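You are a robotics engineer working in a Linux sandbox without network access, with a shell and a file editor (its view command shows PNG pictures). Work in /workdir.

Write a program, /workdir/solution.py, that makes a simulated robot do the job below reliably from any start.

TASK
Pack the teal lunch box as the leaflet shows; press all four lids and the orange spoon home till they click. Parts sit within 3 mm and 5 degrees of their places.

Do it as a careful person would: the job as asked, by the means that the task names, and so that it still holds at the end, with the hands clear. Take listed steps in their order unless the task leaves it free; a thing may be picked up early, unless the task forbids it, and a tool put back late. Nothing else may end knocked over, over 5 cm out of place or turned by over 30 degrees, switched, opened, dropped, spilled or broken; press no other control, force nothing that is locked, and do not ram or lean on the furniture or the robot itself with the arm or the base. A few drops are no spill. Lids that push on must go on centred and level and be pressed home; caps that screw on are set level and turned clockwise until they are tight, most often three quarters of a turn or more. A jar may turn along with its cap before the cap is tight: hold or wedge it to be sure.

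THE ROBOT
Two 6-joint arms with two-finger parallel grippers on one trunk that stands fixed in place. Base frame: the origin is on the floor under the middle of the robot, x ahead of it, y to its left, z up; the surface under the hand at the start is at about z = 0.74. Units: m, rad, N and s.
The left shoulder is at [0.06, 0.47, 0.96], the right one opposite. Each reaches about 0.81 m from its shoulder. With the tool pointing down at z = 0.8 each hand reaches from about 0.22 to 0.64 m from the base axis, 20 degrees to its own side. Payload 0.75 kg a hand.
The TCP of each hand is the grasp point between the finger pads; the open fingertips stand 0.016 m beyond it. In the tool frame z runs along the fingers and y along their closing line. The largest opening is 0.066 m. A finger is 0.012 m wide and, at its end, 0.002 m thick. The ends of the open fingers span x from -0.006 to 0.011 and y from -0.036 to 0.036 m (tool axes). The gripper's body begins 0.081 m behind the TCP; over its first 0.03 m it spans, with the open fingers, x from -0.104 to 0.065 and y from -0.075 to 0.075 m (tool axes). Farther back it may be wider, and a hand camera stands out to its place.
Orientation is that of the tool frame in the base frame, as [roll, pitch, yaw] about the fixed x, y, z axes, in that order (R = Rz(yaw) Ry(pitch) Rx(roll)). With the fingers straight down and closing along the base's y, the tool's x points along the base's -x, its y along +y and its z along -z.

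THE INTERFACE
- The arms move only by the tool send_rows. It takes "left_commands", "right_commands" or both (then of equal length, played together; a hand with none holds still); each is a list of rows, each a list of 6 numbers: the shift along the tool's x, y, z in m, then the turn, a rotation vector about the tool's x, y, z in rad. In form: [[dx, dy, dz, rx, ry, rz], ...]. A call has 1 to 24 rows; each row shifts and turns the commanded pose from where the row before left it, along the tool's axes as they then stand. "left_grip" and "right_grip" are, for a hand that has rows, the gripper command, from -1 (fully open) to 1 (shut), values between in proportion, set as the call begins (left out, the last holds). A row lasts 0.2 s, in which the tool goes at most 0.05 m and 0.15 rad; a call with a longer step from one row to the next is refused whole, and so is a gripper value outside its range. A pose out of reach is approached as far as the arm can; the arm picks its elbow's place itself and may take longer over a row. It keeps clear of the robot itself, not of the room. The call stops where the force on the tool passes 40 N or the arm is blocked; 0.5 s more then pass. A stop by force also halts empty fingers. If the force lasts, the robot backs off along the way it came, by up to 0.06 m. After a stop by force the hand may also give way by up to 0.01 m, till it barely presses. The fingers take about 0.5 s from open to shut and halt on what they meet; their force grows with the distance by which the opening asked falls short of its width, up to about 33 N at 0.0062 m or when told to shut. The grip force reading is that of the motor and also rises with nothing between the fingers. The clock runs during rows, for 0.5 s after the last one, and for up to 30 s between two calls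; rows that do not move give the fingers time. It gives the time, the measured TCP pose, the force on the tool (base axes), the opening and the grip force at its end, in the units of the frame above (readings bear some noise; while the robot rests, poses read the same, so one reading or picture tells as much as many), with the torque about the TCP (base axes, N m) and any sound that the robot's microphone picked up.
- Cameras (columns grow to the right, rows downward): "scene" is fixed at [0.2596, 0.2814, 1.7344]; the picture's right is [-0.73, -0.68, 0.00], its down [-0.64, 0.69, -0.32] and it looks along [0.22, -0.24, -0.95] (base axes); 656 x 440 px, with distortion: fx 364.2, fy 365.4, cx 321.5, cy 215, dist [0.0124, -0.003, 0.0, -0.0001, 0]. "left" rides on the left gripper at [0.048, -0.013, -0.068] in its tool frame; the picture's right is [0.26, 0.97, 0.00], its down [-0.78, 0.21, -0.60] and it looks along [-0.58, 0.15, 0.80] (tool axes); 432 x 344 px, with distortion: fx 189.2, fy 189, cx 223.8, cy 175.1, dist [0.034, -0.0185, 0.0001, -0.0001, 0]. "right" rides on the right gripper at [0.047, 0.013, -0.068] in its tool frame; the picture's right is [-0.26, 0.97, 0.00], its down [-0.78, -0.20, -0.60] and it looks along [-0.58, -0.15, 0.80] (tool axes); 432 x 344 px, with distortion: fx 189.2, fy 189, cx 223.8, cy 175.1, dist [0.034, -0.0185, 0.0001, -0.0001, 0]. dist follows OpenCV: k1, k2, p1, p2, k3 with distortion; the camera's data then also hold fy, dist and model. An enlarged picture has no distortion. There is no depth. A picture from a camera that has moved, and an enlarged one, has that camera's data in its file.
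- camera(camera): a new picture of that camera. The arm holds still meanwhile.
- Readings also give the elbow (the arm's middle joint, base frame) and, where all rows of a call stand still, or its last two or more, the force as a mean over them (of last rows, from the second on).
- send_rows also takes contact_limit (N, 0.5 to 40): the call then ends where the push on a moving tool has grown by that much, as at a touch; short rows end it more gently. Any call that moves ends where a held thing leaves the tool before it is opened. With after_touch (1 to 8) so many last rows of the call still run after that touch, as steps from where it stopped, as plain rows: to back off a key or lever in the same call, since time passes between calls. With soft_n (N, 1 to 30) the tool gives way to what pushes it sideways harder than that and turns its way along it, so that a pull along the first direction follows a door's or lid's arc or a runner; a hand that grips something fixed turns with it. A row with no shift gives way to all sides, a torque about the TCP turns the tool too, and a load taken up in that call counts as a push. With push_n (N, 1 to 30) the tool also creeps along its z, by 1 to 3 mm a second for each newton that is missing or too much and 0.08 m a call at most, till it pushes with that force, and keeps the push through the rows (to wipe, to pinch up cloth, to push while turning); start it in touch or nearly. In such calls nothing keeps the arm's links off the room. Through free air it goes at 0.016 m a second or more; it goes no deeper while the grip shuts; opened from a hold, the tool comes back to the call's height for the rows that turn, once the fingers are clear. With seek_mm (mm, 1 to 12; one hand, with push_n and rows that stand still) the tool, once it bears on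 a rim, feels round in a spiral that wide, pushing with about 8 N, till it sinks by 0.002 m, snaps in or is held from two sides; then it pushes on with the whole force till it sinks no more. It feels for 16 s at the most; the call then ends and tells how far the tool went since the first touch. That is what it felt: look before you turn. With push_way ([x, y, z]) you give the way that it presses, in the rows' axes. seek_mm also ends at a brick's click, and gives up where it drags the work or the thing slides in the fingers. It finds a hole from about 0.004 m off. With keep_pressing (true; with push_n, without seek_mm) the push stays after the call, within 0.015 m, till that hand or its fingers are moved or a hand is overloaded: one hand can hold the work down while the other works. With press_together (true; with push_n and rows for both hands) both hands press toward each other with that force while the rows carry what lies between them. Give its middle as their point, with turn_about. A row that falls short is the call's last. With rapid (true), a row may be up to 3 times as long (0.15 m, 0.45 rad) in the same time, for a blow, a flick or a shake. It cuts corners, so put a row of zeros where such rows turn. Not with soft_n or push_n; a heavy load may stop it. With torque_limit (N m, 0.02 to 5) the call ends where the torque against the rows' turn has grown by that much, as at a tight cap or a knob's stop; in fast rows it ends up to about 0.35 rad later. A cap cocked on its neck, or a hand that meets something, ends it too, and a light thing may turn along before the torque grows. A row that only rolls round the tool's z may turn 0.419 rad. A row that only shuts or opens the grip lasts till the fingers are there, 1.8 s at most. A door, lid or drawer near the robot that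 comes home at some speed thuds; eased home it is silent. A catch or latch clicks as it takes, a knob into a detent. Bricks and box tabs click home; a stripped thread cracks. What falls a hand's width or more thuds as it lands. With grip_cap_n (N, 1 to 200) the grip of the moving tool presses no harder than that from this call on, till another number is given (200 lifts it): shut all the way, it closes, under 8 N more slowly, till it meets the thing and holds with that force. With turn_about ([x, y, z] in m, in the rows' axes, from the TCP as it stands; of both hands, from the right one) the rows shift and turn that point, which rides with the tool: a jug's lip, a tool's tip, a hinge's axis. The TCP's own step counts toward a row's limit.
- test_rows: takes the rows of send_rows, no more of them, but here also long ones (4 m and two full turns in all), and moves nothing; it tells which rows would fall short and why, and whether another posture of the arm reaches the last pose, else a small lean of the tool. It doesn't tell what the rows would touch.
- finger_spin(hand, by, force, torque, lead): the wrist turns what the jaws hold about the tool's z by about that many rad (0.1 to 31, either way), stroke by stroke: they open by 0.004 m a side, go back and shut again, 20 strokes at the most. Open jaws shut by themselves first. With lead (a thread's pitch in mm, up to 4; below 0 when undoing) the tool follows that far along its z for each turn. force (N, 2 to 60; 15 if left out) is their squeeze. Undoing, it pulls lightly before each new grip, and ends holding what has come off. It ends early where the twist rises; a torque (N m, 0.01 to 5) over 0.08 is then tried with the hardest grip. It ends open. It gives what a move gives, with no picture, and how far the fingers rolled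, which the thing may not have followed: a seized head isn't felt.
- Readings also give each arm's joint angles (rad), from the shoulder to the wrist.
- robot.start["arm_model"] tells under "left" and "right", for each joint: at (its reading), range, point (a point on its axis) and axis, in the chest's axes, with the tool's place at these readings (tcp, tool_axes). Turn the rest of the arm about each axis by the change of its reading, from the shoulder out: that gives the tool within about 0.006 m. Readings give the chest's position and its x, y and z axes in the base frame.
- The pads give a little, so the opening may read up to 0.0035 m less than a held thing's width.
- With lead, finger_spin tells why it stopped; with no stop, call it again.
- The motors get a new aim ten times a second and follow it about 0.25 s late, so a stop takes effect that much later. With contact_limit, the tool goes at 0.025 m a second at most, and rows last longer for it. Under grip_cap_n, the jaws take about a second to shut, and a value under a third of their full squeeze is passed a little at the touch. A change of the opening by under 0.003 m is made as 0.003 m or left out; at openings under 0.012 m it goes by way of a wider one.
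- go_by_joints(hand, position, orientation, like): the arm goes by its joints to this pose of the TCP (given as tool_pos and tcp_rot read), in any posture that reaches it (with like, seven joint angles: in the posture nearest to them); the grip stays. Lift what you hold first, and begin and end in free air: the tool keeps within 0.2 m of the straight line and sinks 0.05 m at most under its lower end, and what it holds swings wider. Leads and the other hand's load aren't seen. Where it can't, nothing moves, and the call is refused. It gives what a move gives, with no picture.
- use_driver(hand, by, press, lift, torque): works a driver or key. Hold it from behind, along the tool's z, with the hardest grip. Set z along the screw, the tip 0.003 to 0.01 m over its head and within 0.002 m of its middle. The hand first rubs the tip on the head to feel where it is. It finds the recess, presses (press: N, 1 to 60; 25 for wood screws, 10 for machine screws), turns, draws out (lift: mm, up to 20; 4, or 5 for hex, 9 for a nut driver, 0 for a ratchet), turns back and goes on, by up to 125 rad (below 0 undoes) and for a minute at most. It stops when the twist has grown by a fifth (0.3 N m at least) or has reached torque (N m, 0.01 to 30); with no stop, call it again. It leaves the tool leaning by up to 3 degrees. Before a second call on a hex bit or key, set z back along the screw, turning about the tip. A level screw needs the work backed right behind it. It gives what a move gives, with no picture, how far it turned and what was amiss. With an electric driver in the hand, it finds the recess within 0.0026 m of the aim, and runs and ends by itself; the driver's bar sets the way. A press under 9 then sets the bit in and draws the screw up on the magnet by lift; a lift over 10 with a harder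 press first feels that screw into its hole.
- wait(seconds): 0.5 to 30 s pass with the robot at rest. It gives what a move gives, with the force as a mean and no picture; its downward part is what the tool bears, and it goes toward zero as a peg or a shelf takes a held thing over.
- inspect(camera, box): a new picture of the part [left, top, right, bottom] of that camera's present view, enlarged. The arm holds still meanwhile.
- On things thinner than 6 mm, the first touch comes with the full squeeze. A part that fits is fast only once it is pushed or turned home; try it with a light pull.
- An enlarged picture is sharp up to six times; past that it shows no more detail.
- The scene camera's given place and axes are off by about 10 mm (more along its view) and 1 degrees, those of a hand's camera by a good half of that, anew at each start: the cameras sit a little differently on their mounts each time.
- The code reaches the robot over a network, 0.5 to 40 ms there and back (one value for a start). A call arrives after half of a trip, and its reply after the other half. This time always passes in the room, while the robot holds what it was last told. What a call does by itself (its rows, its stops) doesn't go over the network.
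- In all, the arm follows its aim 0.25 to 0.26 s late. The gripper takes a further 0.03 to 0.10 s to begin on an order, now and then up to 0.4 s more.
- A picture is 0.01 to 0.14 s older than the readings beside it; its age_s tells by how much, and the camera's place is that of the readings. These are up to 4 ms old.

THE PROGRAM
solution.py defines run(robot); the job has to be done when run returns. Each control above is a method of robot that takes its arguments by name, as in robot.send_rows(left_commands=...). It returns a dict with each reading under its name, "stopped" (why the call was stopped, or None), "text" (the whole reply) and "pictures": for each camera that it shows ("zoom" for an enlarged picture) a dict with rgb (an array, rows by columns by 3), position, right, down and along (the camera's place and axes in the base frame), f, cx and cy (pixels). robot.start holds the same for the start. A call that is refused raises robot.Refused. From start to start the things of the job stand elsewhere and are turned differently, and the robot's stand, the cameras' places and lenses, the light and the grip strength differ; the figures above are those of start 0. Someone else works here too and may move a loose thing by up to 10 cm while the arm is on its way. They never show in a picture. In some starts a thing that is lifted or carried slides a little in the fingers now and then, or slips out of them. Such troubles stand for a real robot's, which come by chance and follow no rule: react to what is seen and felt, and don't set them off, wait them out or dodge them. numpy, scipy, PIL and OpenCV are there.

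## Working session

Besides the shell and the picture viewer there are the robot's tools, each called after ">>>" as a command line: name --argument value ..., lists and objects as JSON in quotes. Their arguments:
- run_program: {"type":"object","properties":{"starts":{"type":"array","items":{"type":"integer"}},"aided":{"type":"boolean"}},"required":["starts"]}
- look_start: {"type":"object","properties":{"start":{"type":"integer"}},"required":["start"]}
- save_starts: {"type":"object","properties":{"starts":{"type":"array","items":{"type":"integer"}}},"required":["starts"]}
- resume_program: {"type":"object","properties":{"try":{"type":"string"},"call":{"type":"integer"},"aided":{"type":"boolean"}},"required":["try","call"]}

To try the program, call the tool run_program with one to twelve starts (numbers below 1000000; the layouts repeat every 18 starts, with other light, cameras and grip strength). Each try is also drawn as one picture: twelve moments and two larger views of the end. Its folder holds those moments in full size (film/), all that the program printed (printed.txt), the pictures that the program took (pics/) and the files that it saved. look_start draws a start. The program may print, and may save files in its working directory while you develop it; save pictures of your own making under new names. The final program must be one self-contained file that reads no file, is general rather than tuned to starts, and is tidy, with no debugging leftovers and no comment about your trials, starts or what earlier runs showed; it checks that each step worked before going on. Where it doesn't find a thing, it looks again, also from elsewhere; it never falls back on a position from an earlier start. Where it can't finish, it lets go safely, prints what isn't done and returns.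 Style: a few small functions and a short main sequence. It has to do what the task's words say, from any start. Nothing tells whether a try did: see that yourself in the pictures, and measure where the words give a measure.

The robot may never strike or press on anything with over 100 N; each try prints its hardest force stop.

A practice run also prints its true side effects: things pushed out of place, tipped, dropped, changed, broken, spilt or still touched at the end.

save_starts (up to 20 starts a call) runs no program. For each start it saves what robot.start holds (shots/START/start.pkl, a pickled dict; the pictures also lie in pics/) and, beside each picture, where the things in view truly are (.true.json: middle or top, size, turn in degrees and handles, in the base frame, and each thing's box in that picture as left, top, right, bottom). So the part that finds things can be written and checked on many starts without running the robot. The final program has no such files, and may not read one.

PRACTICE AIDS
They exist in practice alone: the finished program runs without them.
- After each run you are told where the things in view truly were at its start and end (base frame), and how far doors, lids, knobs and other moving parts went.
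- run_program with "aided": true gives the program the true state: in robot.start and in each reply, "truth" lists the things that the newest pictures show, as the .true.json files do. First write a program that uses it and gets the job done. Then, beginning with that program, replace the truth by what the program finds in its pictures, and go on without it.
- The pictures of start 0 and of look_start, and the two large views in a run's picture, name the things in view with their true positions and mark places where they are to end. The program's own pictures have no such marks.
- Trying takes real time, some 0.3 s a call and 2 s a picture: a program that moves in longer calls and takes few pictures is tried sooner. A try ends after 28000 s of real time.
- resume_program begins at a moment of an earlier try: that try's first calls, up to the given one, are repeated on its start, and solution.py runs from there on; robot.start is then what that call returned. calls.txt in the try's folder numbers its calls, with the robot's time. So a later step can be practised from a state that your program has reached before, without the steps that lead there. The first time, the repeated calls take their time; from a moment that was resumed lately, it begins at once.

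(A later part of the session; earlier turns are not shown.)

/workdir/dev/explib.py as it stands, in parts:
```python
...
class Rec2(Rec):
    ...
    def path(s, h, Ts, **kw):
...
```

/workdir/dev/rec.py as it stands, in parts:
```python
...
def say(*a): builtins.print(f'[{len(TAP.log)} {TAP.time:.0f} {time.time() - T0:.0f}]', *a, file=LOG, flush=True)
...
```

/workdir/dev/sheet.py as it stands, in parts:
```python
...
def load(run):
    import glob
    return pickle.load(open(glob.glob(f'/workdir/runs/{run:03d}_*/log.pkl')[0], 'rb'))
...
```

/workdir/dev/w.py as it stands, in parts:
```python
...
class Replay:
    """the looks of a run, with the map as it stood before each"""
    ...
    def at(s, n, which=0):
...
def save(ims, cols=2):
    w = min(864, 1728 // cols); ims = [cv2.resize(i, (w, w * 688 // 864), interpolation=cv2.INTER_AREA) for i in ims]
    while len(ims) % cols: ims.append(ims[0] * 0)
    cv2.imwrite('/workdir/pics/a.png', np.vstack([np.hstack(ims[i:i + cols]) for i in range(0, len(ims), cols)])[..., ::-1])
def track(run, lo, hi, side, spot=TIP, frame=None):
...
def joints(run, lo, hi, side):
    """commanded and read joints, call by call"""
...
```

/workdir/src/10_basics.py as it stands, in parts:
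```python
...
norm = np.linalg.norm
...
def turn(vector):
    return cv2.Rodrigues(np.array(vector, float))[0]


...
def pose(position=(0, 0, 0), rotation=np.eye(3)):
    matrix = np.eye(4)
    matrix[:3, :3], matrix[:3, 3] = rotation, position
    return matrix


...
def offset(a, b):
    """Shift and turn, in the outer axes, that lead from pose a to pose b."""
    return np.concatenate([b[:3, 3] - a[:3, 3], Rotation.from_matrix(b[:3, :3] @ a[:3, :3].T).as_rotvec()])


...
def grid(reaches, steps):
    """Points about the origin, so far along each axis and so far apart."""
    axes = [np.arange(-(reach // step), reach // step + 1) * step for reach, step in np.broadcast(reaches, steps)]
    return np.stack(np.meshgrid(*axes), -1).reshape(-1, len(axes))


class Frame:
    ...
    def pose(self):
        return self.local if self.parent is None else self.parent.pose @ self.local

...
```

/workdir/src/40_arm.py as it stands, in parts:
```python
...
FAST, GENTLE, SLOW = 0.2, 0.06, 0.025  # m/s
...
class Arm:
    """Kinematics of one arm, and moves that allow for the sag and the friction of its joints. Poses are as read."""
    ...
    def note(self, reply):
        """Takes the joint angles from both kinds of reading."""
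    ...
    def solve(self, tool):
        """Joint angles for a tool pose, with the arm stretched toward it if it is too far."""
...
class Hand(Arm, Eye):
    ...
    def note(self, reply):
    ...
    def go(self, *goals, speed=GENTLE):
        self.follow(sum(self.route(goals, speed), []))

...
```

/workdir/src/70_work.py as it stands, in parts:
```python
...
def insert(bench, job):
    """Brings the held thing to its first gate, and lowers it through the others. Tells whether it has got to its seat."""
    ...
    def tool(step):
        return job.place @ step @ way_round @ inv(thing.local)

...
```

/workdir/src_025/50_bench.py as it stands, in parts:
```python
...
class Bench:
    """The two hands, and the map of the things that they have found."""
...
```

```bash
cd /workdir && sed -n 60,100p dev/w.py; ./lg 026_start106 198 207 -v | cut -c1-200; ./p <<'EOF'
from w import *
joints('026_start106', 199, 207, 'right')
Q = Replay('026_start106')
b, jobs, P, focus, loose = Q.at(203)
print(b.right.limits, b.right.bend)
EOF
```

```text
    for i in range(lo - 1, hi):
        nm, kw, r, _ = R.L[i]
        if side + '_tool_pos' not in r: continue
        Arm.note(h, r); m = h.read @ pose(spot)
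        if first is None: first = m; q0 = h.q
        o = offset(first, m); print(i + 1, nm[:4], len(kw.get(side + '_commands', [])), o[:3] @ A / MM, o[3:] @ A / DEG, 'dq', np.round((h.q - q0) * 1000).astype(int), 'F', np.array(r[side + '_force']) @ A, round(r[side + '_grip_width'] / MM, 1), r.get('heard') or '')
def follow(run, lo, hi, side, name, near=None):
    """the true pose of a thing in the box after each call, beside the read fingertips"""
    L = pickle.load(open(f'/workdir/runs/{run}/log.pkl', 'rb')); first = None; box = None
    for i in range(hi):
        nm, kw, r, _ = L[i]; T = r.get('truth') or []
        box = next((x for x in T if x['name'] == 'teal lunch box'), box)
        if i < lo - 1 or nm != 'send_rows': continue
        B = flat(*box['centre'][:2], TABLE, box['yaw'] * DEG); A = B[:3, :3]
        tip = apply(pose(r[side + '_tool_pos'], Rotation.from_euler('xyz', r[side + '_tcp_rot']).as_matrix()), TIP)
        if first is None: first = tip
        c = sorted((x for x in T if x['name'] == name), key=lambda x: norm(tip[:2] - x['centre'][:2]))[:1]
        print(i + 1, len(kw.get(side + '_commands', [])), 'tip', (tip - first) @ A / MM, 'w %.1f' % (r[side + '_grip_width'] / MM), 'F', np.array(r[side + '_force']) @ A, *[f"thing {apply(inv(B), x['centre']) / MM} {x['yaw'] - box['yaw']:.0f} t{x.get('tilt')}" for x in c], 'box', box['centre'][:2])
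def joints(run, lo, hi, side):
    """commanded and read joints, call by call"""
    R = Replay(run); e = max((x for x in R.S if x[0] <= lo), key=lambda x: x[0]); n = e[0]; b = R.at(n, -1)[0]; h = getattr(b, side); cmd = h.command; q0 = h.q; print('lead', (h.lead * 1000).round().astype(int).tolist(), 'q', q0)
    for i in range(n, hi):
        nm, kw, r, _ = R.L[i]
        if side + '_commands' not in kw: continue
        for row in kw[side + '_commands']: cmd = cmd @ pose(row[:3], turn(row[3:]))
        Arm.note(h, r)
        if i >= lo - 1: print(i + 1, len(kw[side + '_commands']), 'aim', np.round((h.solve(cmd) - q0) * 1000).astype(int), 'q', np.round((h.q - q0) * 1000).astype(int), 'aim-q', np.round((h.solve(cmd) - h.q) * 1000).astype(int), apply(h.read, TIP) / MM)
198 look r [0.1 4.8 -3.2 0.4 1.2 0.9] tealunbox:.73/10 shodiv:.86/24
202 swoop 4 [-1.5 -0.5 -1.3 0.3 -0.4 0.1] dq [5.1 -1.2 -7.9]
203 look r [-4.8 -0.2 -0.3 -0.6 2 -0.7] shodiv:.76/62
204 grip r 20 -> 21 0
206 lower True [-6.7 -1.9 -7.1 -0.5 1.6 0.1]
206 TROUBLE short divider: the fingers did not get down to the short divider
207 grip r 24 -> 23.9 0
lead [[-5, -23, -24, 1, -6, -7], [2, 17, 15, 11, -2, 6]] q [ 0.45  0.9   0.95  0.76  0.98 -1.4 ]
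199 12 aim [  -1   26  140   98 -155 -181] q [   3   44  143  101 -148 -182] aim-q [ -4 -18  -3  -3  -6   1] [572.5  -86.27 792.3 ]
200 7 aim [   6   65  101   89 -155 -181] q [   3   47  134  108 -159 -194] aim-q [  3  19 -33 -19   4  13] [576.89 -85.01 794.41]
201 13 aim [   6   65  101   80 -151 -168] q [   3   44  134   99 -157 -187] aim-q [  3  21 -33 -19   6  19] [576.64 -85.69 794.89]
202 10 aim [   5   90   94   80 -151 -168] q [   4   75  117   93 -150 -182] aim-q [  1  15 -23 -12   0  14] [574.55 -85.91 780.72]
204 3 aim [   5   90   94   80 -151 -168] q [   4   77  113   93 -150 -182] aim-q [  1  13 -19 -12  -1  14] [575.16 -85.58 780.62]
205 2 aim [   5  105   86   99 -158 -212] q [   4   87  111  110 -161 -219] aim-q [  1  18 -26 -11   3   7] [576.62 -84.14 777.28]
206 4 aim [   5  108  134  108 -166 -234] q [   4   91  141  117 -163 -236] aim-q [ 0 17 -7 -9 -3  3] [568.37 -87.74 765.22]
207 3 aim [   5  108  134  108 -166 -234] q [   4   91  143  117 -164 -240] aim-q [  0  16 -10  -9  -2   6] [567.93 -88.12 764.22]
[[-3.05 -1.82  0.03 -3.05 -1.83 -3.05]
 [ 3.05  1.22  3.11  3.05  2.2   3.05]] 0.19600362875247512
```

```bash
cd /workdir && ls runs | grep -E '^02[3-6]' | tr '\n' ' '; cat > dev/t_lead.py <<'EOF'
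from w import *
rows = []
for run in sorted(glob.glob('/workdir/runs/026_*')):
    run = os.path.basename(run); R = Replay(run)
    class F: start = R.L[0][2]
    for side in ('left', 'right'):
        h = Arm(F, side); cmd = h.command
        for i, (nm, kw, r, tag) in enumerate(R.L):
            if side + '_commands' not in kw: continue
            aims = [h.solve(cmd)]
            for row in kw[side + '_commands']: cmd = cmd @ pose(row[:3], turn(row[3:])); aims.append(h.solve(cmd))
            q0 = h.q; h.note(r)
            if r['stopped']: cmd = h.read; continue
            aims = np.array(aims); d = np.diff(aims, axis=0)
            for j in (1, 2):
                nz = d[np.abs(d[:, j]) > 2e-4, j]
                if len(nz) >= 3 and len(aims) > 6 and (np.sign(nz[-3:]) == np.sign(nz[-1])).all() and np.abs(nz[-3:]).max() < 0.03 and abs(nz[-3:].sum()) > 0.012 and abs(h.q[j] - q0[j]) > 0.004:
                    rows.append((int(run[-3:]), side == 'right', j, np.sign(nz[-1]), aims[-1, j] - h.q[j], norm(h.read[:2, 3] - h.shoulder[:2]), *h.q, h.read[2, 3], abs(r[side + '_force'][2])))
    del R
np.save('/tmp/lead.npy', rows)
EOF
cd dev && OMP_NUM_THREADS=1 python3 t_lead.py; cd ..; ./p <<'EOF'
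import numpy as np
import matplotlib; matplotlib.use('Agg'); import matplotlib.pyplot as plt
A = np.load('/tmp/lead.npy'); print(A.shape)
fig, ax = plt.subplots(2, 2, figsize=(16, 10))
for s in (0, 1):
  for j in (1, 2):
    for sg, c in ((-1, 'b'), (1, 'r')):
        m = (A[:, 1] == s) & (A[:, 2] == j) & (A[:, 3] == sg)
        ax[s, j-1].plot(A[m, 5], A[m, 4]*1000, c + '.', ms=3)
    ax[s, j-1].set_title(f'right={s} joint {j}'); ax[s, j-1].set_ylim(-50, 40); ax[s, j-1].grid()
plt.tight_layout(); plt.savefig('/workdir/pics/a.png', dpi=90)
EOF
```

```text
023_start7 024_start1 024_start11 024_start7 024_start9 025_start0 025_start10 025_start12 025_start13 025_start16 025_start17 025_start2 025_start8 026_start106 026_start107 026_start111 026_start112 026_start114 026_start115 026_start116 026_start117 026_start119 026_start120 026_start122 026_start123 Traceback (most recent call last):
  File "/tmp/a13027.py", line 3, in <module>
    import matplotlib; matplotlib.use('Agg'); import matplotlib.pyplot as plt
    ^^^^^^^^^^^^^^^^^
ModuleNotFoundError: No module named 'matplotlib'
```

```bash
cd /workdir && ./p <<'EOF'
import numpy as np
np.set_printoptions(precision=1, suppress=True, linewidth=200)
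A = np.load('/tmp/lead.npy'); print(A.shape)
for s in (0, 1):
  for j in (1, 2):
    print('right' if s else 'left', 'joint', j)
    for lo, hi in ((0, .3), (.3, .38), (.38, .45), (.45, .5), (.5, .55), (.55, .6), (.6, .65), (.65, .9)):
        out = []
        for sg in (-1, 1):
            m = (A[:, 1] == s) & (A[:, 2] == j) & (A[:, 3] == sg) & (A[:, 5] >= lo) & (A[:, 5] < hi)
            out.append(f'{sg:+d}: n={m.sum():3d} ' + (str(np.percentile(A[m, 4]*1000, [10, 50, 90])) if m.sum() else ''))
        print('  ', lo, hi, *out)
print('per start, right elbow, reach > .6')
for st in np.unique(A[:, 0]):
    out = []
    for j in (1, 2):
      for lo, hi in ((0, .5), (.58, .9)):
        for sg in (-1, 1):
            m = (A[:, 0] == st) & (A[:, 1] == 1) & (A[:, 2] == j) & (A[:, 3] == sg) & (A[:, 5] >= lo) & (A[:, 5] < hi)
            out.append('%5.0f' % (np.median(A[m, 4]) * 1000) if m.sum() else '    -')
        out.append('|')
    print(int(st), *out)
EOF
```

```text
(4060, 14)
left joint 1
   0 0.3 -1: n=  6 [-19.7 -16.8  -9.1] +1: n=  9 [-4.6  3.5 15.3]
   0.3 0.38 -1: n= 85 [-16.5  -8.9  -1.3] +1: n= 83 [ 0.9 11.6 18.3]
   0.38 0.45 -1: n= 90 [-23.7 -15.4 -10.3] +1: n=126 [-0.2  6.2 12.9]
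   0.45 0.5 -1: n=102 [-27.8 -21.3 -13.8] +1: n=142 [ 0.5  5.  11.1]
   0.5 0.55 -1: n=117 [-31.2 -25.3 -18.5] +1: n=216 [-2.3  3.7  9.6]
   0.55 0.6 -1: n=114 [-34.  -27.6 -22.3] +1: n=209 [-5.3  2.7  7.3]
   0.6 0.65 -1: n= 44 [-35.4 -29.1 -23.1] +1: n= 73 [-5.7  2.1  8.2]
   0.65 0.9 -1: n=  0  +1: n=  0 
left joint 2
   0 0.3 -1: n=  7 [-11.2   1.    2.8] +1: n= 11 [ 1.9 13.  15.5]
   0.3 0.38 -1: n= 83 [-19.8 -11.4  -0.7] +1: n= 62 [-3.8  2.2 13.5]
   0.38 0.45 -1: n=124 [-23.3 -11.   -0.2] +1: n= 63 [-3.5  8.5 17.1]
   0.45 0.5 -1: n=138 [-18.5  -8.7   0.7] +1: n= 80 [ 1.3 10.4 18.1]
   0.5 0.55 -1: n=201 [-15.9  -4.9   5.2] +1: n= 82 [ 1.8 13.3 24. ]
   0.55 0.6 -1: n=178 [-16.9  -4.8   5.8] +1: n= 86 [ 1.6 13.8 21.8]
   0.6 0.65 -1: n= 80 [-11.9  -1.3   8. ] +1: n= 39 [ 4.5 16.2 25. ]
   0.65 0.9 -1: n=  0  +1: n=  0 
right joint 1
   0 0.3 -1: n=  2 [-160.7  -18.6  123.5] +1: n=  4 [16.6 21.4 50.5]
   0.3 0.38 -1: n= 18 [-117.   -11.6   -4.8] +1: n= 32 [ 11.1  72.7 107.2]
   0.38 0.45 -1: n=  5 [-17.1 -10.2  -7.4] +1: n= 11 [ 12.2  14.  307.5]
   0.45 0.5 -1: n= 27 [-24.1 -18.   -7.2] +1: n= 42 [  3.9  20.1 370.3]
   0.5 0.55 -1: n= 69 [-29.4 -22.  -14.3] +1: n=115 [ 0.8  6.4 16.4]
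   0.55 0.6 -1: n= 89 [-30.8 -25.  -18.8] +1: n=152 [-0.8  4.4 11.2]
   0.6 0.65 -1: n= 63 [-30.  -22.6 -13. ] +1: n=142 [ 3.   9.5 19. ]
   0.65 0.9 -1: n=  2 [-35.6 -27.7 -19.9] +1: n= 11 [-6.9  7.8 10.3]
right joint 2
   0 0.3 -1: n=  2 [ 40.9 269.9 498.8] +1: n=  0 
   0.3 0.38 -1: n= 27 [-137.5  -70.     1.1] +1: n= 12 [  2.   54.9 446. ]
   0.38 0.45 -1: n=  8 [-388.5  -18.    -9.6] +1: n=  3 [-0.4  0.8  8.2]
   0.45 0.5 -1: n= 30 [-393.7   -8.1    2. ] +1: n= 22 [-2.  10.  17.8]
   0.5 0.55 -1: n= 90 [-16.9  -7.1   3. ] +1: n= 47 [ 0.1 10.  22.5]
   0.55 0.6 -1: n=122 [-17.6  -7.8   6.2] +1: n= 53 [ 3.1 12.7 21.8]
   0.6 0.65 -1: n=151 [-31.5 -14.3   0. ] +1: n= 45 [-8.6  2.8 15.2]
   0.65 0.9 -1: n= 14 [-18.2  -5.4  15.7] +1: n=  0 
per start, right elbow, reach > .6
106     -     - |   -15    15 |     -     - |   -22     2 |
107   -14    10 |   -25     5 |    -7     6 |    -5    16 |
111  -119   274 |   -24     5 |  -139   113 |    -3    11 |
112    -8    14 |   -24     8 |   -10     0 |   -13     2 |
114   -15    11 |   -28     2 |    -1    14 |    -3    13 |
115   -22     6 |   -32    -1 |     4    16 |     6    20 |
116   -10    13 |   -22     9 |   -16     - |   -14     1 |
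117    -9    15 |   -33    -4 |   -21    13 |     6    22 |
119   -18     8 |     -     - |    -8     8 |     -     - |
120   -22     7 |   -29     1 |     4    13 |     7    25 |
122    -7    16 |   -20    11 |   -19     2 |    -9    10 |
123   -16    11 |   -24     6 |    -7     9 |   -16     3 |
```

```bash
cd /workdir && ./p <<'EOF'
from w import *
R = Replay('026_start111')
hit = [i for i, e in enumerate(R.L) if 'out of reach' in e[2].get('text', '')]
print(hit)
i = hit[0]
print({k: v for k, v in R.L[i][2].items() if k not in ('pictures', 'truth', 'text')})
print(R.L[i][2]['text'][:900])
class F: start = R.L[0][2]
h = Arm(F, 'right'); cmd = h.command
for n, (nm, kw, r, tag) in enumerate(R.L[:i + 6]):
    if 'right_commands' not in kw: continue
    if n >= i - 1: print(n, len(kw['right_commands']))
    for row in kw['right_commands']:
        cmd = cmd @ pose(row[:3], turn(row[3:]))
        if i - 1 <= n <= i: print('     ', h.solve(cmd), cmd[:3, 3])
    h.note(r)
    if n >= i - 1: print('  read', h.q, h.read[:3, 3], r['time'], r['right_joint angles'])
EOF
./lg 026_start111 2>/dev/null | grep -n -i -E 'trouble|reach' | head -20
```

```text
[150, 153, 155, 156, 157, 199, 202, 273, 274]
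{'stopped': None, 'time': 283.0, 'left_tool_pos': [0.2221, 0.3102, 1.0281], 'left_tcp_rot': [3.084, 0.763, 2.231], 'left_force': [0.2, 0.3, 0.1], 'left_moment': [0.02, -0.01, 0.04], 'left_grip_width': 0.0135, 'left_grip_force': 0.1, 'left_joint angles': [0.702, -0.951, 0.0, 2.557, 0.126, 0.782, -0.243], 'left_elbow': [-0.0999, 0.6051, 1.183], 'right_tool_pos': [0.4714, -0.0266, 0.8789], 'right_tcp_rot': [3.034, 0.9, -2.426], 'right_force': [2.6, 1.6, -2.4], 'right_moment': [-0.02, 0.05, 0.01], 'right_grip_width': 0.0018, 'right_grip_force': 30.0, 'right_joint angles': [0.812, 0.555, 0.0, 1.663, 1.059, 0.038, -1.002], 'right_elbow': [0.2037, -0.3191, 1.1839], 'right hand out of reach, approached as far as the arm can': "row 10 (row 10: the arm can't take that pose from this posture; short by 0.018 m and 0.07 rad)", "right joints allow a turn about the tool's z of": [4.189, -2.793], 'chest position': [0.0001, 0.0003, 0.96], 'chest axes': [[1.0, 0.0, 0.0], [0.0, 1.0, 0.0], [0.0, 0.0, 1.0]]}
time: 283.0
left_tool_pos: [0.2221, 0.3102, 1.0281]
left_tcp_rot: [3.084, 0.763, 2.231]
left_force: [0.2, 0.3, 0.1]
left_moment: [0.02, -0.01, 0.04]
left_grip_width: 0.0135
left_grip_force: 0.1
left_joint angles: [0.702, -0.951, 0.0, 2.557, 0.126, 0.782, -0.243]
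left_elbow: [-0.0999, 0.6051, 1.183]
right_tool_pos: [0.4714, -0.0266, 0.8789]
right_tcp_rot: [3.034, 0.9, -2.426]
right_force: [2.6, 1.6, -2.4]
right_moment: [-0.02, 0.05, 0.01]
right_grip_width: 0.0018
right_grip_force: 30.0
right_joint angles: [0.812, 0.555, 0.0, 1.663, 1.059, 0.038, -1.002]
right_elbow: [0.2037, -0.3191, 1.1839]
right hand out of reach, approached as far as the arm can: row 10 (row 10: the arm can't take that pose from this posture; short by 0.018 m and 0.07 rad)
right joints allow a turn about the tool's z of: [4.189, -2.793]
chest position: [0.0001, 0.0003, 0.96]
chest axes: [[1.0, 0.0, 0.0], [0.0, 1.0, 0.0
149 10
      [ 0.33  1.2   0.7   0.99  1.12 -1.6 ] [ 0.61 -0.12  0.8 ]
      [ 0.33  1.2   0.69  0.99  1.12 -1.59] [ 0.61 -0.12  0.8 ]
      [ 0.33  1.19  0.69  1.    1.12 -1.59] [ 0.61 -0.12  0.8 ]
      [ 0.33  1.18  0.7   0.99  1.12 -1.58] [ 0.61 -0.12  0.81]
      [ 0.33  1.17  0.7   0.99  1.12 -1.58] [ 0.61 -0.12  0.81]
      [ 0.33  1.16  0.71  0.99  1.12 -1.57] [ 0.61 -0.12  0.81]
      [ 0.33  1.16  0.71  0.99  1.13 -1.57] [ 0.61 -0.12  0.82]
      [ 0.33  1.15  0.71  0.98  1.13 -1.56] [ 0.61 -0.12  0.82]
      [ 0.33  1.14  0.71  0.98  1.13 -1.56] [ 0.61 -0.12  0.83]
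      [ 0.33  1.14  0.71  0.98  1.13 -1.56] [ 0.61 -0.12  0.83]
  read [ 0.34  1.18  0.69  0.98  1.14 -1.55] [ 0.61 -0.12  0.81] 280.0 [0.339, 1.178, 0.0, 0.688, 0.984, 1.143, -1.553]
150 19
      [ 0.33  1.12  0.71  0.97  1.15 -1.52] [ 0.61 -0.12  0.84]
      [ 0.33  1.06  0.71  0.96  1.18 -1.48] [ 0.61 -0.12  0.87]
      [ 0.33  1.04  0.69  0.95  1.2  -1.45] [ 0.61 -0.12  0.89]
      [ 0.36  0.94  0.91  0.99  1.08 -1.5 ] [ 0.6  -0.11  0.89]
      [ 0.42  0.8   1.18  1.06  0.86 -1.52] [ 0.57 -0.09  0.89]
      [ 0.5   0.7   1.37  1.14  0.66 -1.49] [ 0.55 -0.08  0.89]
      [ 0.58  0.63  1.5   1.22  0.47 -1.46] [ 0.53 -0.06  0.89]
      [ 0.67  0.57  1.6   1.28  0.28 -1.4 ] [ 0.5  -0.05  0.89]
      [ 0.78  0.54  1.66  1.19  0.1  -1.18] [ 0.48 -0.03  0.89]
      [ 0.88  0.53  1.67 -1.21  0.09  1.36] [ 0.46 -0.02  0.89]
      [ 0.98  0.57  1.64 -1.3   0.27  1.6 ] [0.43 0.   0.88]
      [ 1.08  0.59  1.59 -1.23  0.45  1.67] [0.41 0.02 0.88]
      [ 1.17  0.64  1.5  -1.14  0.64  1.71] [0.39 0.03 0.88]
      [ 1.25  0.7   1.38 -1.06  0.82  1.75] [0.36 0.05 0.88]
      [ 1.32  0.79  1.21 -0.98  1.01  1.77] [0.34 0.06 0.88]
      [ 1.35  0.84  1.11 -0.95  1.11  1.78] [0.33 0.07 0.88]
      [ 1.35  0.84  1.12 -0.95  1.11  1.78] [0.33 0.07 0.87]
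      [ 1.35  0.84  1.13 -0.96  1.11  1.79] [0.33 0.07 0.87]
      [ 1.35  0.84  1.13 -0.96  1.11  1.79] [0.33 0.07 0.87]
  read [ 0.81  0.56  1.66  1.06  0.04 -1.  ] [ 0.47 -0.03  0.88] 283.0 [0.812, 0.555, 0.0, 1.663, 1.059, 0.038, -1.002]
153 24
  read [ 0.62  1.18  0.52 -0.01  1.65 -0.96] [ 0.51 -0.15  0.78] 288.5 [0.62, 1.18, 0.0, 0.524, -0.014, 1.648, -0.958]
154 24
  read [ 0.69  0.74  1.26  1.22  0.6  -1.49] [0.5  0.03 0.92] 293.8 [0.689, 0.735, 0.0, 1.257, 1.22, 0.602, -1.494]
155 17
  read [ 0.94  0.49  1.77  3.05  0.15 -3.02] [0.41 0.01 0.9 ] 296.7 [0.944, 0.49, 0.0, 1.772, 3.053, 0.15, -3.016]
78:188 TROUBLE short divider: the right hand does not get to where it should
81:192 TROUBLE short divider: its place can't be reached as it is held
87:202 TROUBLE short divider: its place can't be reached as it is held
90:211 TROUBLE short divider: its place can't be reached as it is held
93:214 TROUBLE short divider: its place can't be reached as it is held
96:217 TROUBLE short divider: its place can't be reached as it is held
99:220 TROUBLE short divider: its place can't be reached as it is held
102:223 TROUBLE short divider: its place can't be reached as it is held
105:226 TROUBLE short divider: its place can't be reached as it is held
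108:229 TROUBLE short divider: its place can't be reached as it is held
111:232 TROUBLE short divider: its place can't be reached as it is held
114:235 TROUBLE short divider: its place can't be reached as it is held
115:235 TROUBLE Giving up: the short divider could not be packed.
121:280 TROUBLE Not done: short divider, green guacamole pot, red salsa pot, yellow queso pot, green pot lid, red pot lid, yellow pot lid, foil burrito, foil burrito, blue ice pack, mandarin, lunch box lid, orange spoon
```

```bash
cd /workdir && ./p <<'EOF'
from w import *
import re
R = Replay('026_start111')
class F: start = R.L[0][2]
KEY = 'right hand out of reach, approached as far as the arm can'
for i, e in enumerate(R.L):
    if KEY in e[2]: print(i, len(e[1]['right_commands']), e[2][KEY], e[2]['time'] - R.L[i-1][2]['time'])
# after the last shortfall of each burst, which start explains the following calls?
h = Arm(F, 'right')
def run_from(cmd, lo, hi):
    out = []
    for n in range(lo, hi):
        nm, kw, r, _ = R.L[n]
        if 'right_commands' not in kw: continue
        for row in kw['right_commands']: cmd = cmd @ pose(row[:3], turn(row[3:]))
        h.note(r); out.append(np.round((h.solve(cmd) - h.q) * 1000))
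    return np.median(out, 0), len(out)
for i, hi in ((157, 199), (202, 273)):
    h.note(R.L[i][2]); print(i, 'from the read pose', run_from(h.read, i + 1, hi), h.q)
EOF
```

```text
150 19 row 10 (row 10: the arm can't take that pose from this posture; short by 0.018 m and 0.07 rad) 3.0Traceback (most recent call last):
  File "/tmp/a13087.py", line 8, in <module>
    if KEY in e[2]: print(i, len(e[1]['right_commands']), e[2][KEY], e[2]['time'] - R.L[i-1][2]['time'])
                                                                                    ~~~~~~~~~~~^^^^^^^^
KeyError: 'time'
```

```bash
cd /workdir && ./p <<'EOF'
from w import *
R = Replay('026_start111')
class F: start = R.L[0][2]
KEY = 'right hand out of reach, approached as far as the arm can'
t = 0
for i, e in enumerate(R.L):
    if KEY in e[2]: print(i, len(e[1]['right_commands']), e[2][KEY], e[2]['time'] - t)
    t = e[2].get('time', t)
h = Arm(F, 'right')
def run_from(cmd, lo, hi):
    out = []
    for n in range(lo, hi):
        nm, kw, r, _ = R.L[n]
        if 'right_commands' not in kw: continue
        for row in kw['right_commands']: cmd = cmd @ pose(row[:3], turn(row[3:]))
        h.note(r); out.append(offset(h.read, cmd) / U)
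    return np.array(out)[:8], len(out)
for i, hi in ((153, 155), (157, 199), (202, 273)):
    h.note(R.L[i][2]); print(i, 'from the read pose', *run_from(h.read, i + 1, hi), h.q, sep='\n')
EOF
```

```text
150 19 row 10 (row 10: the arm can't take that pose from this posture; short by 0.018 m and 0.07 rad) 3.0
153 24 row 13 (row 13: joint 2 at its end (1 is at the shoulder); short by 0.01 m and 0.14 rad) 5.5
155 17 row 12 (row 12: joint 4 at its end (1 is at the shoulder); short by 0.005 m and 0.017 rad) 2.8999999999999773
156 24 row 1 (row 1: the arm can't take that pose from this posture; short by 0.004 m and 0.035 rad) 1.3000000000000114
157 24 row 2 (row 2: joint 6 at its end (1 is at the shoulder); short by 0.025 m and 0.14 rad) 1.0
199 23 row 5 (row 5: joint 5 at its end (1 is at the shoulder); short by 0.022 m and 0.087 rad) 1.6000000000000227
202 24 row 1 (row 1: joint 5 at its end (1 is at the shoulder); short by 0.045 m and 0.105 rad) 2.099999999999966
273 2 row 2 (row 2: the arm would meet the robot's body; short by 0.003 m and 0.0 rad) 0.8999999999999773
274 2 row 1 (row 1: the arm would meet the robot's body; short by 0.005 m and 0.0 rad) 0.7000000000000455
153
from the read pose
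[[-8.21 10.95 54.77  3.48 -4.38  0.51]]
1
[ 0.69  0.74  1.26  1.22  0.6  -1.49]
157
from the read pose
[[ -6.12   1.6   -9.24  -0.89   1.03   0.15]
 [ -5.84   1.51  -9.22  -0.52   1.27   0.05]
 [ -4.55   1.83  -7.51  -0.59   1.12   0.27]
 [ -6.47  -2.12  -7.6   -0.72   0.94   0.71]
 [  0.36   0.85  -8.97  -0.39   0.78  -0.06]
 [ -6.63  -1.7  -12.5   -1.2    1.08   0.77]
 [ -4.43   1.43  -8.11  -0.45   1.03   0.45]
 [ -6.57  -2.21  -9.15  -0.89   1.06   0.58]]
41
[ 0.79 -0.29  1.59  0.29  1.82 -0.8 ]
202
from the read pose
[[-2.98 -3.57  1.3   0.31 -0.05 -1.17]
 [-1.72 -1.69  2.1   0.07 -0.05 -0.82]
 [-3.65  0.88  0.44  0.05  0.19 -0.31]
 [-2.58  1.81 -0.98  0.05  0.09 -0.2 ]
 [-1.47  0.9  -0.09  0.44  0.12 -0.45]
 [-0.8   2.43  3.07  0.69  0.02 -0.16]
 [-0.76  2.19  0.42  0.27  0.15 -0.23]
 [ 1.49 -0.01  3.39  0.45  0.4  -0.42]]
70
[ 1.66  0.12  2.53 -1.44  0.83  2.31]
```

```bash
cd /workdir && cat > dev/e20.py <<'EOF'

def main(R):
    b = Bench(R); h = b.right
    def show(tag, r=None):
        say(tag, 'cmd-read', offset(h.read, h.command) / U, 'aim-q', (h.solve(h.command) - h.q) * 1000, 'q', h.q, r and {k: v for k, v in r.items() if 'reach' in k or k in ('stopped', 'time')})
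    def raw(rows):
        r = R.send_rows(right_commands=rows)
        for row in rows: h.command = h.command @ pose(row[:3], turn(row[3:]))
        h.note(r); return r
    def sync():
        try:
            r = R.go_by_joints(hand='right', position=h.read[:3, 3].tolist(), orientation=Rotation.from_matrix(h.read[:3, :3]).as_euler('xyz').tolist(), like=np.insert(h.solve(h.read), 2, 0).tolist())
            h.command = h.read; h.note(r); show('synced', r); say(r['text'])
        except R.Refused as e: say('refused', e)
    home = h.tool.pose
    h.go(pose((0.05, 0, 0)) @ home); show('before')
    sync()
    h.go(home); show('home'); h.go(pose((0.05, 0, 0)) @ home); show('again')
    show('far', raw([[-0.04, 0, 0, 0, 0, 0]] * 12))
    sync()
    h.go(home, speed=FAST); h.go(pose((0.05, 0, 0)) @ home); show('again')
    show('tilt', raw([[0, 0, 0, 0, 0.14, 0]] * 14))
    sync()
    h.go(home, speed=FAST); h.go(pose((0.05, 0, 0)) @ home); show('again')
    show('tilt', raw([[0, 0, 0, 0, -0.14, 0]] * 10))
    sync()
    h.go(home, speed=FAST); h.go(pose((0.05, 0, 0)) @ home); show('again')
EOF
./mk dev/e20.py
```

```text
(no output)
```

>>> run_program --starts '[0]' --aided true

```text
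start 0: the program ran to its end; ended at 30 s after 16 calls; force stops 0; side effects: none; picture: runs/027_start0/film.png
truly, at the start (base frame, m): teal lunch box middle [0.475, -0.005, 0.769], turned -90.0 degrees; long divider middle [0.525, -0.283, 0.767], turned -85.0 degrees; short divider middle [0.577, -0.218, 0.767], turned -85.0 degrees; short divider middle [0.586, -0.338, 0.767], turned -85.0 degrees; green guacamole pot middle [0.59, 0.177, 0.764], turned 2.0 degrees; red salsa pot middle [0.558, 0.326, 0.764], turned 115.0 degrees; yellow queso pot middle [0.587, 0.253, 0.764], turned 2.0 degrees; foil burrito middle [0.415, 0.291, 0.762], turned -88.0 degrees; foil burrito middle [0.34, 0.288, 0.762], turned -88.0 degrees; blue ice pack middle [0.319, 0.178, 0.766], turned 125.0 degrees; mandarin middle [0.421, 0.178, 0.762], turned 2.0 degrees; green pot lid middle [0.503, 0.25, 0.749], turned 2.0 degrees; red pot lid middle [0.506, 0.174, 0.749], turned 2.0 degrees; yellow pot lid middle [0.478, 0.329, 0.749], turned -84.0 degrees; lunch box lid middle [0.362, -0.295, 0.757], turned -85.0 degrees; orange spoon middle [0.481, -0.286, 0.749], turned -85.0 degrees
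truly, at the end (base frame, m): teal lunch box middle [0.475, -0.005, 0.769], turned -90.0 degrees; long divider middle [0.525, -0.283, 0.767], turned -85.0 degrees; short divider middle [0.577, -0.218, 0.767], turned -85.0 degrees; short divider middle [0.586, -0.338, 0.767], turned -85.0 degrees; green guacamole pot middle [0.59, 0.177, 0.764], turned 2.0 degrees; red salsa pot middle [0.558, 0.326, 0.764], turned 115.0 degrees; yellow queso pot middle [0.587, 0.253, 0.764], turned 2.0 degrees; foil burrito middle [0.415, 0.291, 0.762], turned -88.0 degrees; foil burrito middle [0.34, 0.288, 0.762], turned -88.0 degrees; blue ice pack middle [0.319, 0.178, 0.766], turned 125.0 degrees; mandarin middle [0.421, 0.178, 0.762], turned 2.0 degrees; green pot lid middle [0.503, 0.25, 0.749], turned 2.0 degrees; red pot lid middle [0.506, 0.174, 0.749], turned 2.0 degrees; yellow pot lid middle [0.478, 0.329, 0.749], turned -84.0 degrees; lunch box lid middle [0.362, -0.295, 0.757], turned -85.0 degrees; orange spoon middle [0.481, -0.286, 0.749], turned -85.0 degrees
```

```bash
cd /workdir && grep -v -E '^(left|right|chest)' runs/027_start0/log.txt | cut -c1-330
```

```text
[2 2 2] before cmd-read [ 4.56 -1.33  0.31  0.06 -0.46 -0.18] aim-q [-6.67  4.88 -8.54 -4.17 -3.37 -2.86] q [ 0.65  0.33  1.38 -0.01  1.45  0.64] None
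[3 3 3] synced cmd-read [-0.28 -0.11  3.4   0.18 -0.23  0.  ] aim-q [ 0.12 -6.28 -2.    0.12  3.26  0.04] q [ 0.65  0.34  1.39 -0.01  1.45  0.64] {'stopped': None, 'time': 2.7}
[3 3 3] time: 2.7
[4 5 5] home cmd-read [-2.56  2.27 11.72  1.24 -1.44  0.18] aim-q [  8.53 -30.97   2.81  -0.3   -5.03   5.42] q [0.72 0.21 1.58 0.01 1.39 0.72] None
[5 8 7] again cmd-read [ 4.42 -0.77  9.17  0.93 -1.3  -0.11] aim-q [ -6.98 -13.66 -10.66  -0.81  -3.58  -4.98] q [ 0.65  0.35  1.39 -0.01  1.45  0.64] None
[6 9 9] far cmd-read [350.02   0.54   5.87   0.82  -1.37  -0.02] aim-q [-192.49  133.4   -35.98   -1.63 -127.88 -190.93] q [ 0.51  1.    0.23 -0.01  1.95  0.5 ] {'stopped': None, 'time': 9.2, 'right hand out of reach, approached as far as the arm can': 'row 4 (row 4: the arm is stretched; short by 0.028 m and 0.0 rad)'}
[7 10 9] synced cmd-read [ 0.95  0.56  9.88  0.66 -1.2  -0.  ] aim-q [  0.09 -17.    -1.65  -0.09  -5.28   0.17] q [ 0.51  1.02  0.23 -0.01  1.96  0.5 ] {'stopped': None, 'time': 10.1}
[7 10 9] time: 10.1
[9 15 14] again cmd-read [ 4.91  0.58  8.61  0.99 -1.27 -0.16] aim-q [ -5.78  -9.3  -15.46   0.45  -3.35  -2.97] q [ 0.65  0.34  1.39 -0.01  1.45  0.64] None
[10 16 15] tilt cmd-read [ 2.86 -0.16  8.67 -0.2  72.5  -1.94] aim-q [ -55.44  661.21 -567.69 1855.09  413.48 1500.54] q [0.51 0.8  0.76 0.37 2.19 0.63] {'stopped': None, 'time': 16.3, 'right hand out of reach, approached as far as the arm can': 'row 6 (row 6: joint 5 at its end (1 is at the shoulder); short by 0.001 m and 0.14 
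[11 17 16] synced cmd-read [ 0.01 -0.03  3.87  0.3  -0.41 -0.04] aim-q [-0.45 -8.49 -0.32  1.09 -0.09  0.22] q [0.51 0.81 0.76 0.37 2.19 0.63] {'stopped': None, 'time': 17.1}
[11 17 16] time: 17.1
[13 22 20] again cmd-read [ 5.29  0.75  8.27  0.78 -1.15 -0.12] aim-q [ -5.22  -5.11 -20.59  -1.31   1.39  -2.83] q [0.65 0.34 1.4  0.   1.45 0.64] None
[14 24 22] tilt cmd-read [-1.69  2.68  3.57  0.12 -1.1   0.46] aim-q [  8.37  -0.39   1.64 -15.04  14.94  10.59] q [ 1.02  0.19  2.22 -1.85  1.06  2.42] {'stopped': None, 'time': 24.3}
[15 25 23] synced cmd-read [ 0.15  0.43  2.93  0.26 -0.14  0.02] aim-q [ 0.18 -6.28 -2.44  1.99 -1.25 -3.83] q [ 1.02  0.19  2.23 -1.85  1.06  2.42] {'stopped': None, 'time': 25.0}
[15 25 23] time: 25.0
[17 30 27] again cmd-read [ 4.89  0.32  9.17  0.7  -1.   -0.04] aim-q [ -5.65  -5.54 -22.9   -0.84   7.07  -4.93] q [ 0.65  0.34  1.4  -0.01  1.44  0.64] None
[17 30 27] cpu 0.497983155
```

```bash
cd /workdir && grep -c 'out of reach' runs/02[1-6]_*/log.txt | grep -v ':0'; grep -h 'out of reach' runs/02[1-5]_*/log.txt | cut -c1-250 | head -20; grep -h 'stopped' runs/02[1-6]_*/log.txt | cut -c1-200 | head; cat dev/ed.py
```

```text
[828 1322 1611]    !! {'stopped': 'stopped in row 2 (left hand): the force on the tool passed its limit at 40 N (the readings are from after the stop); the commanded pose is now the measured one', 'st
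[274 463 615]    !! {'stopped': 'stopped in row 10 (left hand): the held thing left the tool; the commanded pose is now the measured one', 'stopped in row 10 (left hand)': 'the held thing left the too
[274 463 615] TROUBLE yellow queso pot: the left arm was stopped: stopped in row 10 (left hand): the held thing left the tool; the commanded pose is now the measured one
[507 896 1200]    !! {'stopped': 'stopped in row 2 (left hand): the force on the tool passed its limit at 42 N (the readings are from after the stop); the commanded pose is now the measured one', 'sto
[104 200 260]    !! {'stopped': 'stopped in row 10 (left hand): the held thing left the tool; the commanded pose is now the measured one', 'stopped in row 10 (left hand)': 'the held thing left the too
[104 200 260] TROUBLE the left arm was stopped: stopped in row 10 (left hand): the held thing left the tool; the commanded pose is now the measured one
[426 884 782]    !! {'stopped': 'stopped in row 7 (left hand): the held thing left the tool; the commanded pose is now the measured one', 'stopped in row 7 (left hand)': 'the held thing left the tool;
[426 884 782] TROUBLE the left arm was stopped: stopped in row 7 (left hand): the held thing left the tool; the commanded pose is now the measured one
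[666 1407 1249]    !! {'stopped': 'stopped in row 6 (left hand): the held thing left the tool; the commanded pose is now the measured one', 'stopped in row 6 (left hand)': 'the held thing left the too
[666 1407 1249] TROUBLE the left arm was stopped: stopped in row 6 (left hand): the held thing left the tool; the commanded pose is now the measured one
def edit(p, *pairs):
    p = p if p[0] == '/' else '/workdir/' + p; s = open(p).read()
    for a, b in zip(pairs[::2], pairs[1::2]):
        assert s.count(a) == 1, (p, s.count(a), a)
        s = s.replace(a, b)
    open(p, 'w').write(s)
def swap(p, start, end, new):
    """replaces the text from start up to (not including) end"""
    p = p if p[0] == '/' else '/workdir/' + p; s = open(p).read(); assert s.count(start) == 1, (p, s.count(start), start)
    i = s.index(start); j = s.index(end, i + 1) if end else len(s)
    open(p, 'w').write(s[:i] + new + s[j:])
```

```bash
cd /workdir && ./p <<'EOF'
import pickle, glob
for f in sorted(glob.glob('runs/02[2-6]_*/log.pkl')):
    L = pickle.load(open(f, 'rb'))
    hits = [(i, e[3], k[:5], v) for i, e in enumerate(L) for k, v in e[2].items() if 'out of reach' in k]
    if hits: print(f, len(hits), *hits[:4], sep='\n   ')
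    del L
EOF
```

```text
runs/024_start1/log.pkl
   14
   (657, None, 'left ', 'row 5 (row 5: joint 2 at its end (1 is at the shoulder); short by 0.006 m and 0.017 rad)')
   (658, None, 'left ', 'row 1 (row 1: joint 2 at its end (1 is at the shoulder); short by 0.026 m and 0.087 rad)')
   (659, None, 'left ', 'row 1 (row 1: joint 2 at its end (1 is at the shoulder); short by 0.013 m and 0.035 rad)')
   (660, None, 'left ', 'row 1 (row 1: joint 2 at its end (1 is at the shoulder); short by 0.021 m and 0.07 rad)')
runs/026_start111/log.pkl
   9
   (150, 'short divider', 'right', "row 10 (row 10: the arm can't take that pose from this posture; short by 0.018 m and 0.07 rad)")
   (153, 'short divider', 'right', 'row 13 (row 13: joint 2 at its end (1 is at the shoulder); short by 0.01 m and 0.14 rad)')
   (155, 'short divider', 'right', 'row 12 (row 12: joint 4 at its end (1 is at the shoulder); short by 0.005 m and 0.017 rad)')
   (156, 'short divider', 'right', "row 1 (row 1: the arm can't take that pose from this posture; short by 0.004 m and 0.035 rad)")
```

```bash
cd /workdir && for f in runs/0*_*/log.txt; do grep -H -E "TROUBLE.*(left the tool|slipped out|has slid)" $f | cut -c1-150; done; ls runs | wc -l; du -sh runs; df -h /workdir | tail -1
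```

```text
runs/015_start3/log.txt:[121 191 224] TROUBLE long divider: the right arm was stopped: stopped in row 7 (right hand): the held thing left the tool; th
runs/015_start5/log.txt:[187 280 377] TROUBLE foil burrito: the left arm was stopped: stopped in row 7 (left hand): the held thing left the tool; the 
runs/019_start3/log.txt:[648 1003 1324] TROUBLE yellow pot lid: the left arm was stopped: stopped in row 6 (left hand): the held thing left the tool; 
runs/019_start4/log.txt:[731 1157 1486] TROUBLE blue ice pack: the left arm was stopped: stopped in row 5 (left hand): the held thing left the tool; t
runs/020_start3/log.txt:[55 102 147] TROUBLE long divider: the right arm was stopped: stopped in row 5 (right hand): the held thing left the tool; the
runs/021_start17/log.txt:[161 286 378] TROUBLE short divider: the short divider has slid in the fingers
runs/021_start6/log.txt:[274 463 615] TROUBLE yellow queso pot: the left arm was stopped: stopped in row 10 (left hand): the held thing left the tool;
runs/021_start8/log.txt:[616 1122 1483] TROUBLE foil burrito: the foil burrito has slid in the fingers
runs/024_start9/log.txt:[104 200 260] TROUBLE the left arm was stopped: stopped in row 10 (left hand): the held thing left the tool; the commanded pos
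runs/024_start9/log.txt:[426 884 782] TROUBLE the left arm was stopped: stopped in row 7 (left hand): the held thing left the tool; the commanded pose
runs/024_start9/log.txt:[666 1407 1249] TROUBLE the left arm was stopped: stopped in row 6 (left hand): the held thing left the tool; the commanded po
runs/024_start9/log.txt:[676 1428 1270] TROUBLE the left arm was stopped: stopped in row 7 (left hand): the held thing left the tool; the commanded po
runs/025_start0/log.txt:[694 1263 1872] TROUBLE lunch box lid: the right arm was stopped: stopped in row 4 (right hand): the held thing left the tool;
runs/025_start8/log.txt:[544 996 1543] TROUBLE foil burrito: the left arm was stopped: stopped in row 7 (left hand): the held thing left the tool; the
runs/026_start114/log.txt:[354 644 893] TROUBLE green pot lid: the green pot lid has slid in the fingers
runs/026_start117/log.txt:[832 1597 2247] TROUBLE lunch box lid: the lunch box lid has slid in the fingers
runs/026_start119/log.txt:[508 918 1218] TROUBLE foil burrito: the left arm was stopped: stopped in row 18 (left hand): the held thing left the tool; 
runs/026_start120/log.txt:[620 1157 1624] TROUBLE foil burrito: the left arm was stopped: stopped in row 10 (left hand): the held thing left the tool;
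116
10G	runs
/dev/vda        252G   12G   70G  15% /
```

```bash
cd /workdir && ./p <<'EOF'
import pickle, numpy as np
for run, n, name, side in (('015_start3', 121, 'long divider', 'right'), ('015_start5', 187, 'foil burrito', 'left'), ('019_start3', 648, 'yellow pot lid', 'left'), ('019_start4', 731, 'blue ice pack', 'left'), ('020_start3', 55, 'long divider', 'right'), ('021_start6', 274, 'yellow queso pot', 'left'), ('025_start0', 694, 'lunch box lid', 'right'), ('025_start8', 544, 'foil burrito', 'left'), ('026_start119', 508, 'foil burrito', 'left'), ('026_start120', 620, 'foil burrito', 'left')):
    L = pickle.load(open(f'runs/{run}/log.pkl', 'rb'))
    print(run, name)
    g = max(i for i in range(n) if L[i][1].get(side + '_grip', 0) == 1)
    for i in [g] + list(range(max(g + 1, n - 3), min(n + 3, len(L)))):
        nm, kw, r, _ = L[i]
        if 'time' not in r: continue
        tip = np.array(r[side + '_tool_pos'])
        c = sorted((x for x in r.get('truth') or [] if x['name'] == name), key=lambda x: np.linalg.norm(tip[:2] - x['centre'][:2]))[:1]
        print('  ', i, r['time'], len(kw.get(side + '_commands', [])), tip, r[side + '_grip_width'], [(x['centre'], x['yaw'], x.get('tilt')) for x in c], (r['stopped'] or '')[:18], r.get('heard') or '')
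    del L
EOF
```

```text
015_start3 long divider
   119 188.4 3 [0.4407 0.0448 0.8003] 0.0018 [([0.43, 0.114, 0.768], -84.0, 0)]  
   120 190.9 7 [0.4386 0.0415 0.8194] 0.0 [([0.43, 0.111, 0.767], -85.0, 0)] stopped in row 7 ( 
   121 192.2 3 [0.439  0.0424 0.8202] 0.013 [([0.43, 0.111, 0.767], -85.0, 0)]  
   122 193.8 5 [0.4405 0.0421 0.8518] 0.013 [([0.43, 0.111, 0.767], -85.0, 0)]  
   123 197.2 14 [ 0.2916 -0.1223  1.042 ] 0.013 [([0.43, 0.111, 0.767], -85.0, 0)]  
015_start5 foil burrito
   184 274.3 9 [0.3931 0.2864 0.7737] 0.0374 [([0.391, 0.298, 0.762], -75.0, 0)]  
   185 276.4 7 [0.3942 0.2836 0.8013] 0.0371 [([0.393, 0.295, 0.789], -79.0, 6)]  
   186 279.6 24 [0.391  0.2537 0.8558] 0.0065 [([0.413, 0.194, 0.764], -79.0, 4)] stopped in row 7 ( 
   187 280.9 3 [0.3903 0.2529 0.8552] 0.0389 [([0.413, 0.194, 0.764], -79.0, 4)]  
   188 282.5 5 [0.3899 0.2534 0.8861] 0.0389 [([0.413, 0.194, 0.764], -79.0, 4)]  
   189 283.8 3 [0.3909 0.2517 0.8869] 0.0659 [([0.413, 0.194, 0.764], -79.0, 4)]  
019_start3 yellow pot lid
   568 849.1 3 [0.5446 0.473  0.7652] 0.056 [([0.542, 0.478, 0.75], -1.0, 0)]  
   645 999.0 7 [0.4898 0.0285 0.8458] 0.0553 [([0.498, 0.027, 0.829], 177.0, 11)]  
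   646 1001.4 9 [0.4876 0.0301 0.8438] 0.0553 [([0.495, 0.029, 0.826], 177.0, 11)]  
   647 1003.3 9 [0.4987 0.0172 0.843 ] 0.0 [([0.56, -0.004, 0.754], -42.0, 162)] stopped in row 6 ( 
   648 1004.9 3 [0.4978 0.0181 0.8423] 0.0601 [([0.56, -0.004, 0.754], -42.0, 162)]  
   649 1006.5 5 [0.4875 0.0269 0.853 ] 0.0601 [([0.56, -0.004, 0.754], -42.0, 162)]  
   650 1011.8 24 [0.2777 0.2569 0.9904] 0.0601 [([0.56, -0.004, 0.754], -42.0, 162)]  
019_start4 blue ice pack
   729 1156.0 3 [0.3184 0.343  0.7974] 0.019 [([0.314, 0.343, 0.767], 0.0, 0)]  
   730 1157.3 7 [0.318  0.3421 0.8142] 0.0 [([0.313, 0.342, 0.766], 0.0, 0)] stopped in row 5 ( 
   731 1158.6 3 [0.3182 0.3412 0.8149] 0.023 [([0.313, 0.342, 0.766], 0.0, 0)]  
   732 1160.2 5 [0.3143 0.3405 0.8446] 0.023 [([0.313, 0.342, 0.766], 0.0, 0)]  
   733 1164.5 19 [0.2121 0.3303 1.0179] 0.023 [([0.313, 0.342, 0.766], 0.0, 0)]  
020_start3 long divider
   52 97.2 3 [ 0.5787 -0.2151  0.796 ] 0.0018 [([0.571, -0.141, 0.767], -87.0, 0)]  
   53 99.7 10 [ 0.5801 -0.2136  0.8201] 0.0018 [([0.573, -0.139, 0.791], -87.0, 1)]  
   54 101.7 18 [ 0.5662 -0.1913  0.8846] 0.0 [([0.573, -0.149, 0.776], -85.0, 7)] stopped in row 5 ( 
   55 103.0 3 [ 0.5655 -0.1914  0.8847] 0.013 [([0.573, -0.149, 0.776], -85.0, 7)]  
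   56 105.2 8 [ 0.5678 -0.193   0.9167] 0.013 [([0.573, -0.149, 0.776], -85.0, 7)]  
   57 108.6 14 [ 0.2821 -0.1245  1.0438] 0.013 [([0.573, -0.149, 0.776], -85.0, 7)]  
021_start6 yellow queso pot
   272 460.3 3 [0.5647 0.2543 0.786 ] 0.0486 [([0.571, 0.26, 0.764], 0.0, 0)]  
   273 462.8 10 [0.5658 0.2528 0.813 ] 0.0 [([0.571, 0.259, 0.764], -2.0, 0)] stopped in row 10  
   274 464.4 3 [0.566  0.2527 0.8133] 0.0507 [([0.571, 0.259, 0.764], -2.0, 0)]  
   275 466.5 8 [0.5674 0.254  0.8465] 0.0507 [([0.571, 0.259, 0.764], -2.0, 0)]  
   276 470.2 16 [0.2449 0.2332 1.0416] 0.0507 [([0.571, 0.259, 0.764], -2.0, 0)]  
025_start0 lunch box lid
   689 1256.5 3 [ 0.3646 -0.2944  0.7725] 0.0153 [([0.365, -0.295, 0.757], -85.0, 0)]  
   693 1262.8 18 [ 0.3679 -0.2855  0.8635] 0.0 [([0.366, -0.295, 0.757], -85.0, 0)] stopped in row 4 ( 
   694 1264.1 3 [ 0.3676 -0.2851  0.8636] 0.0199 [([0.366, -0.295, 0.757], -85.0, 0)]  
   695 1266.3 8 [ 0.3685 -0.2872  0.8958] 0.0199 [([0.366, -0.295, 0.757], -85.0, 0)]  
   696 1270.0 16 [ 0.2354 -0.2198  1.0284] 0.0199 [([0.366, -0.295, 0.757], -85.0, 0)]  
025_start8 foil burrito
   541 990.7 9 [0.4408 0.4114 0.7771] 0.035 [([0.44, 0.416, 0.762], 97.0, 1)]  
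   542 993.3 10 [0.4428 0.4089 0.8045] 0.035 [([0.443, 0.413, 0.789], 97.0, 1)]  
   543 995.7 18 [0.422  0.3128 0.8644] 0.0165 [([0.444, 0.411, 0.762], 97.0, 2)] stopped in row 7 ( 
   544 997.0 3 [0.422  0.3128 0.8645] 0.0383 [([0.444, 0.411, 0.762], 97.0, 2)]  
   545 999.2 8 [0.4236 0.3113 0.8977] 0.0383 [([0.444, 0.411, 0.762], 97.0, 2)]  
   546 1003.1 17 [0.2288 0.2831 1.0333] 0.0383 [([0.337, 0.122, 0.762], 97.0, 2)]  
026_start119 foil burrito
   492 878.5 9 [0.325  0.2997 0.7782] 0.0349 [([0.325, 0.305, 0.762], -90.0, 2)]  
   505 908.6 7 [ 0.3037 -0.0023  0.8329] 0.0342 [([0.299, -0.003, 0.813], -4.0, 2)]  
   506 912.5 17 [ 0.304  -0.003   0.8139] 0.0342 [([0.3, -0.003, 0.794], -4.0, 1)]  
   507 918.0 18 [ 0.3048 -0.0027  0.8161] 0.005 [([0.3, -0.001, 0.762], -3.0, 2)] stopped in row 18  
   508 919.3 3 [ 0.3049 -0.0023  0.8162] 0.0389 [([0.3, -0.001, 0.762], -3.0, 2)]  
   509 921.5 8 [ 0.307  -0.0071  0.8524] 0.0389 [([0.3, -0.001, 0.762], -3.0, 2)]  
   510 925.8 19 [0.2169 0.2826 1.0327] 0.0389 [([0.399, 0.305, 0.762], -90.0, 2)]  
026_start120 foil burrito
   618 1153.4 9 [0.4255 0.3382 0.7794] 0.0349 [([0.425, 0.341, 0.762], -84.0, 2)]  
   619 1156.7 10 [0.4261 0.3375 0.8057] 0.0191 [([0.424, 0.34, 0.762], -84.0, 2)] stopped in row 10  
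   620 1158.0 3 [0.4264 0.3366 0.8061] 0.0392 [([0.424, 0.34, 0.762], -84.0, 2)]  
   621 1160.2 8 [0.4257 0.3366 0.8394] 0.0392 [([0.424, 0.34, 0.762], -84.0, 2)]  
   622 1163.7 15 [0.1872 0.2578 1.0359] 0.0392 [([0.271, 0.074, 0.762], 91.0, 2)]  
```

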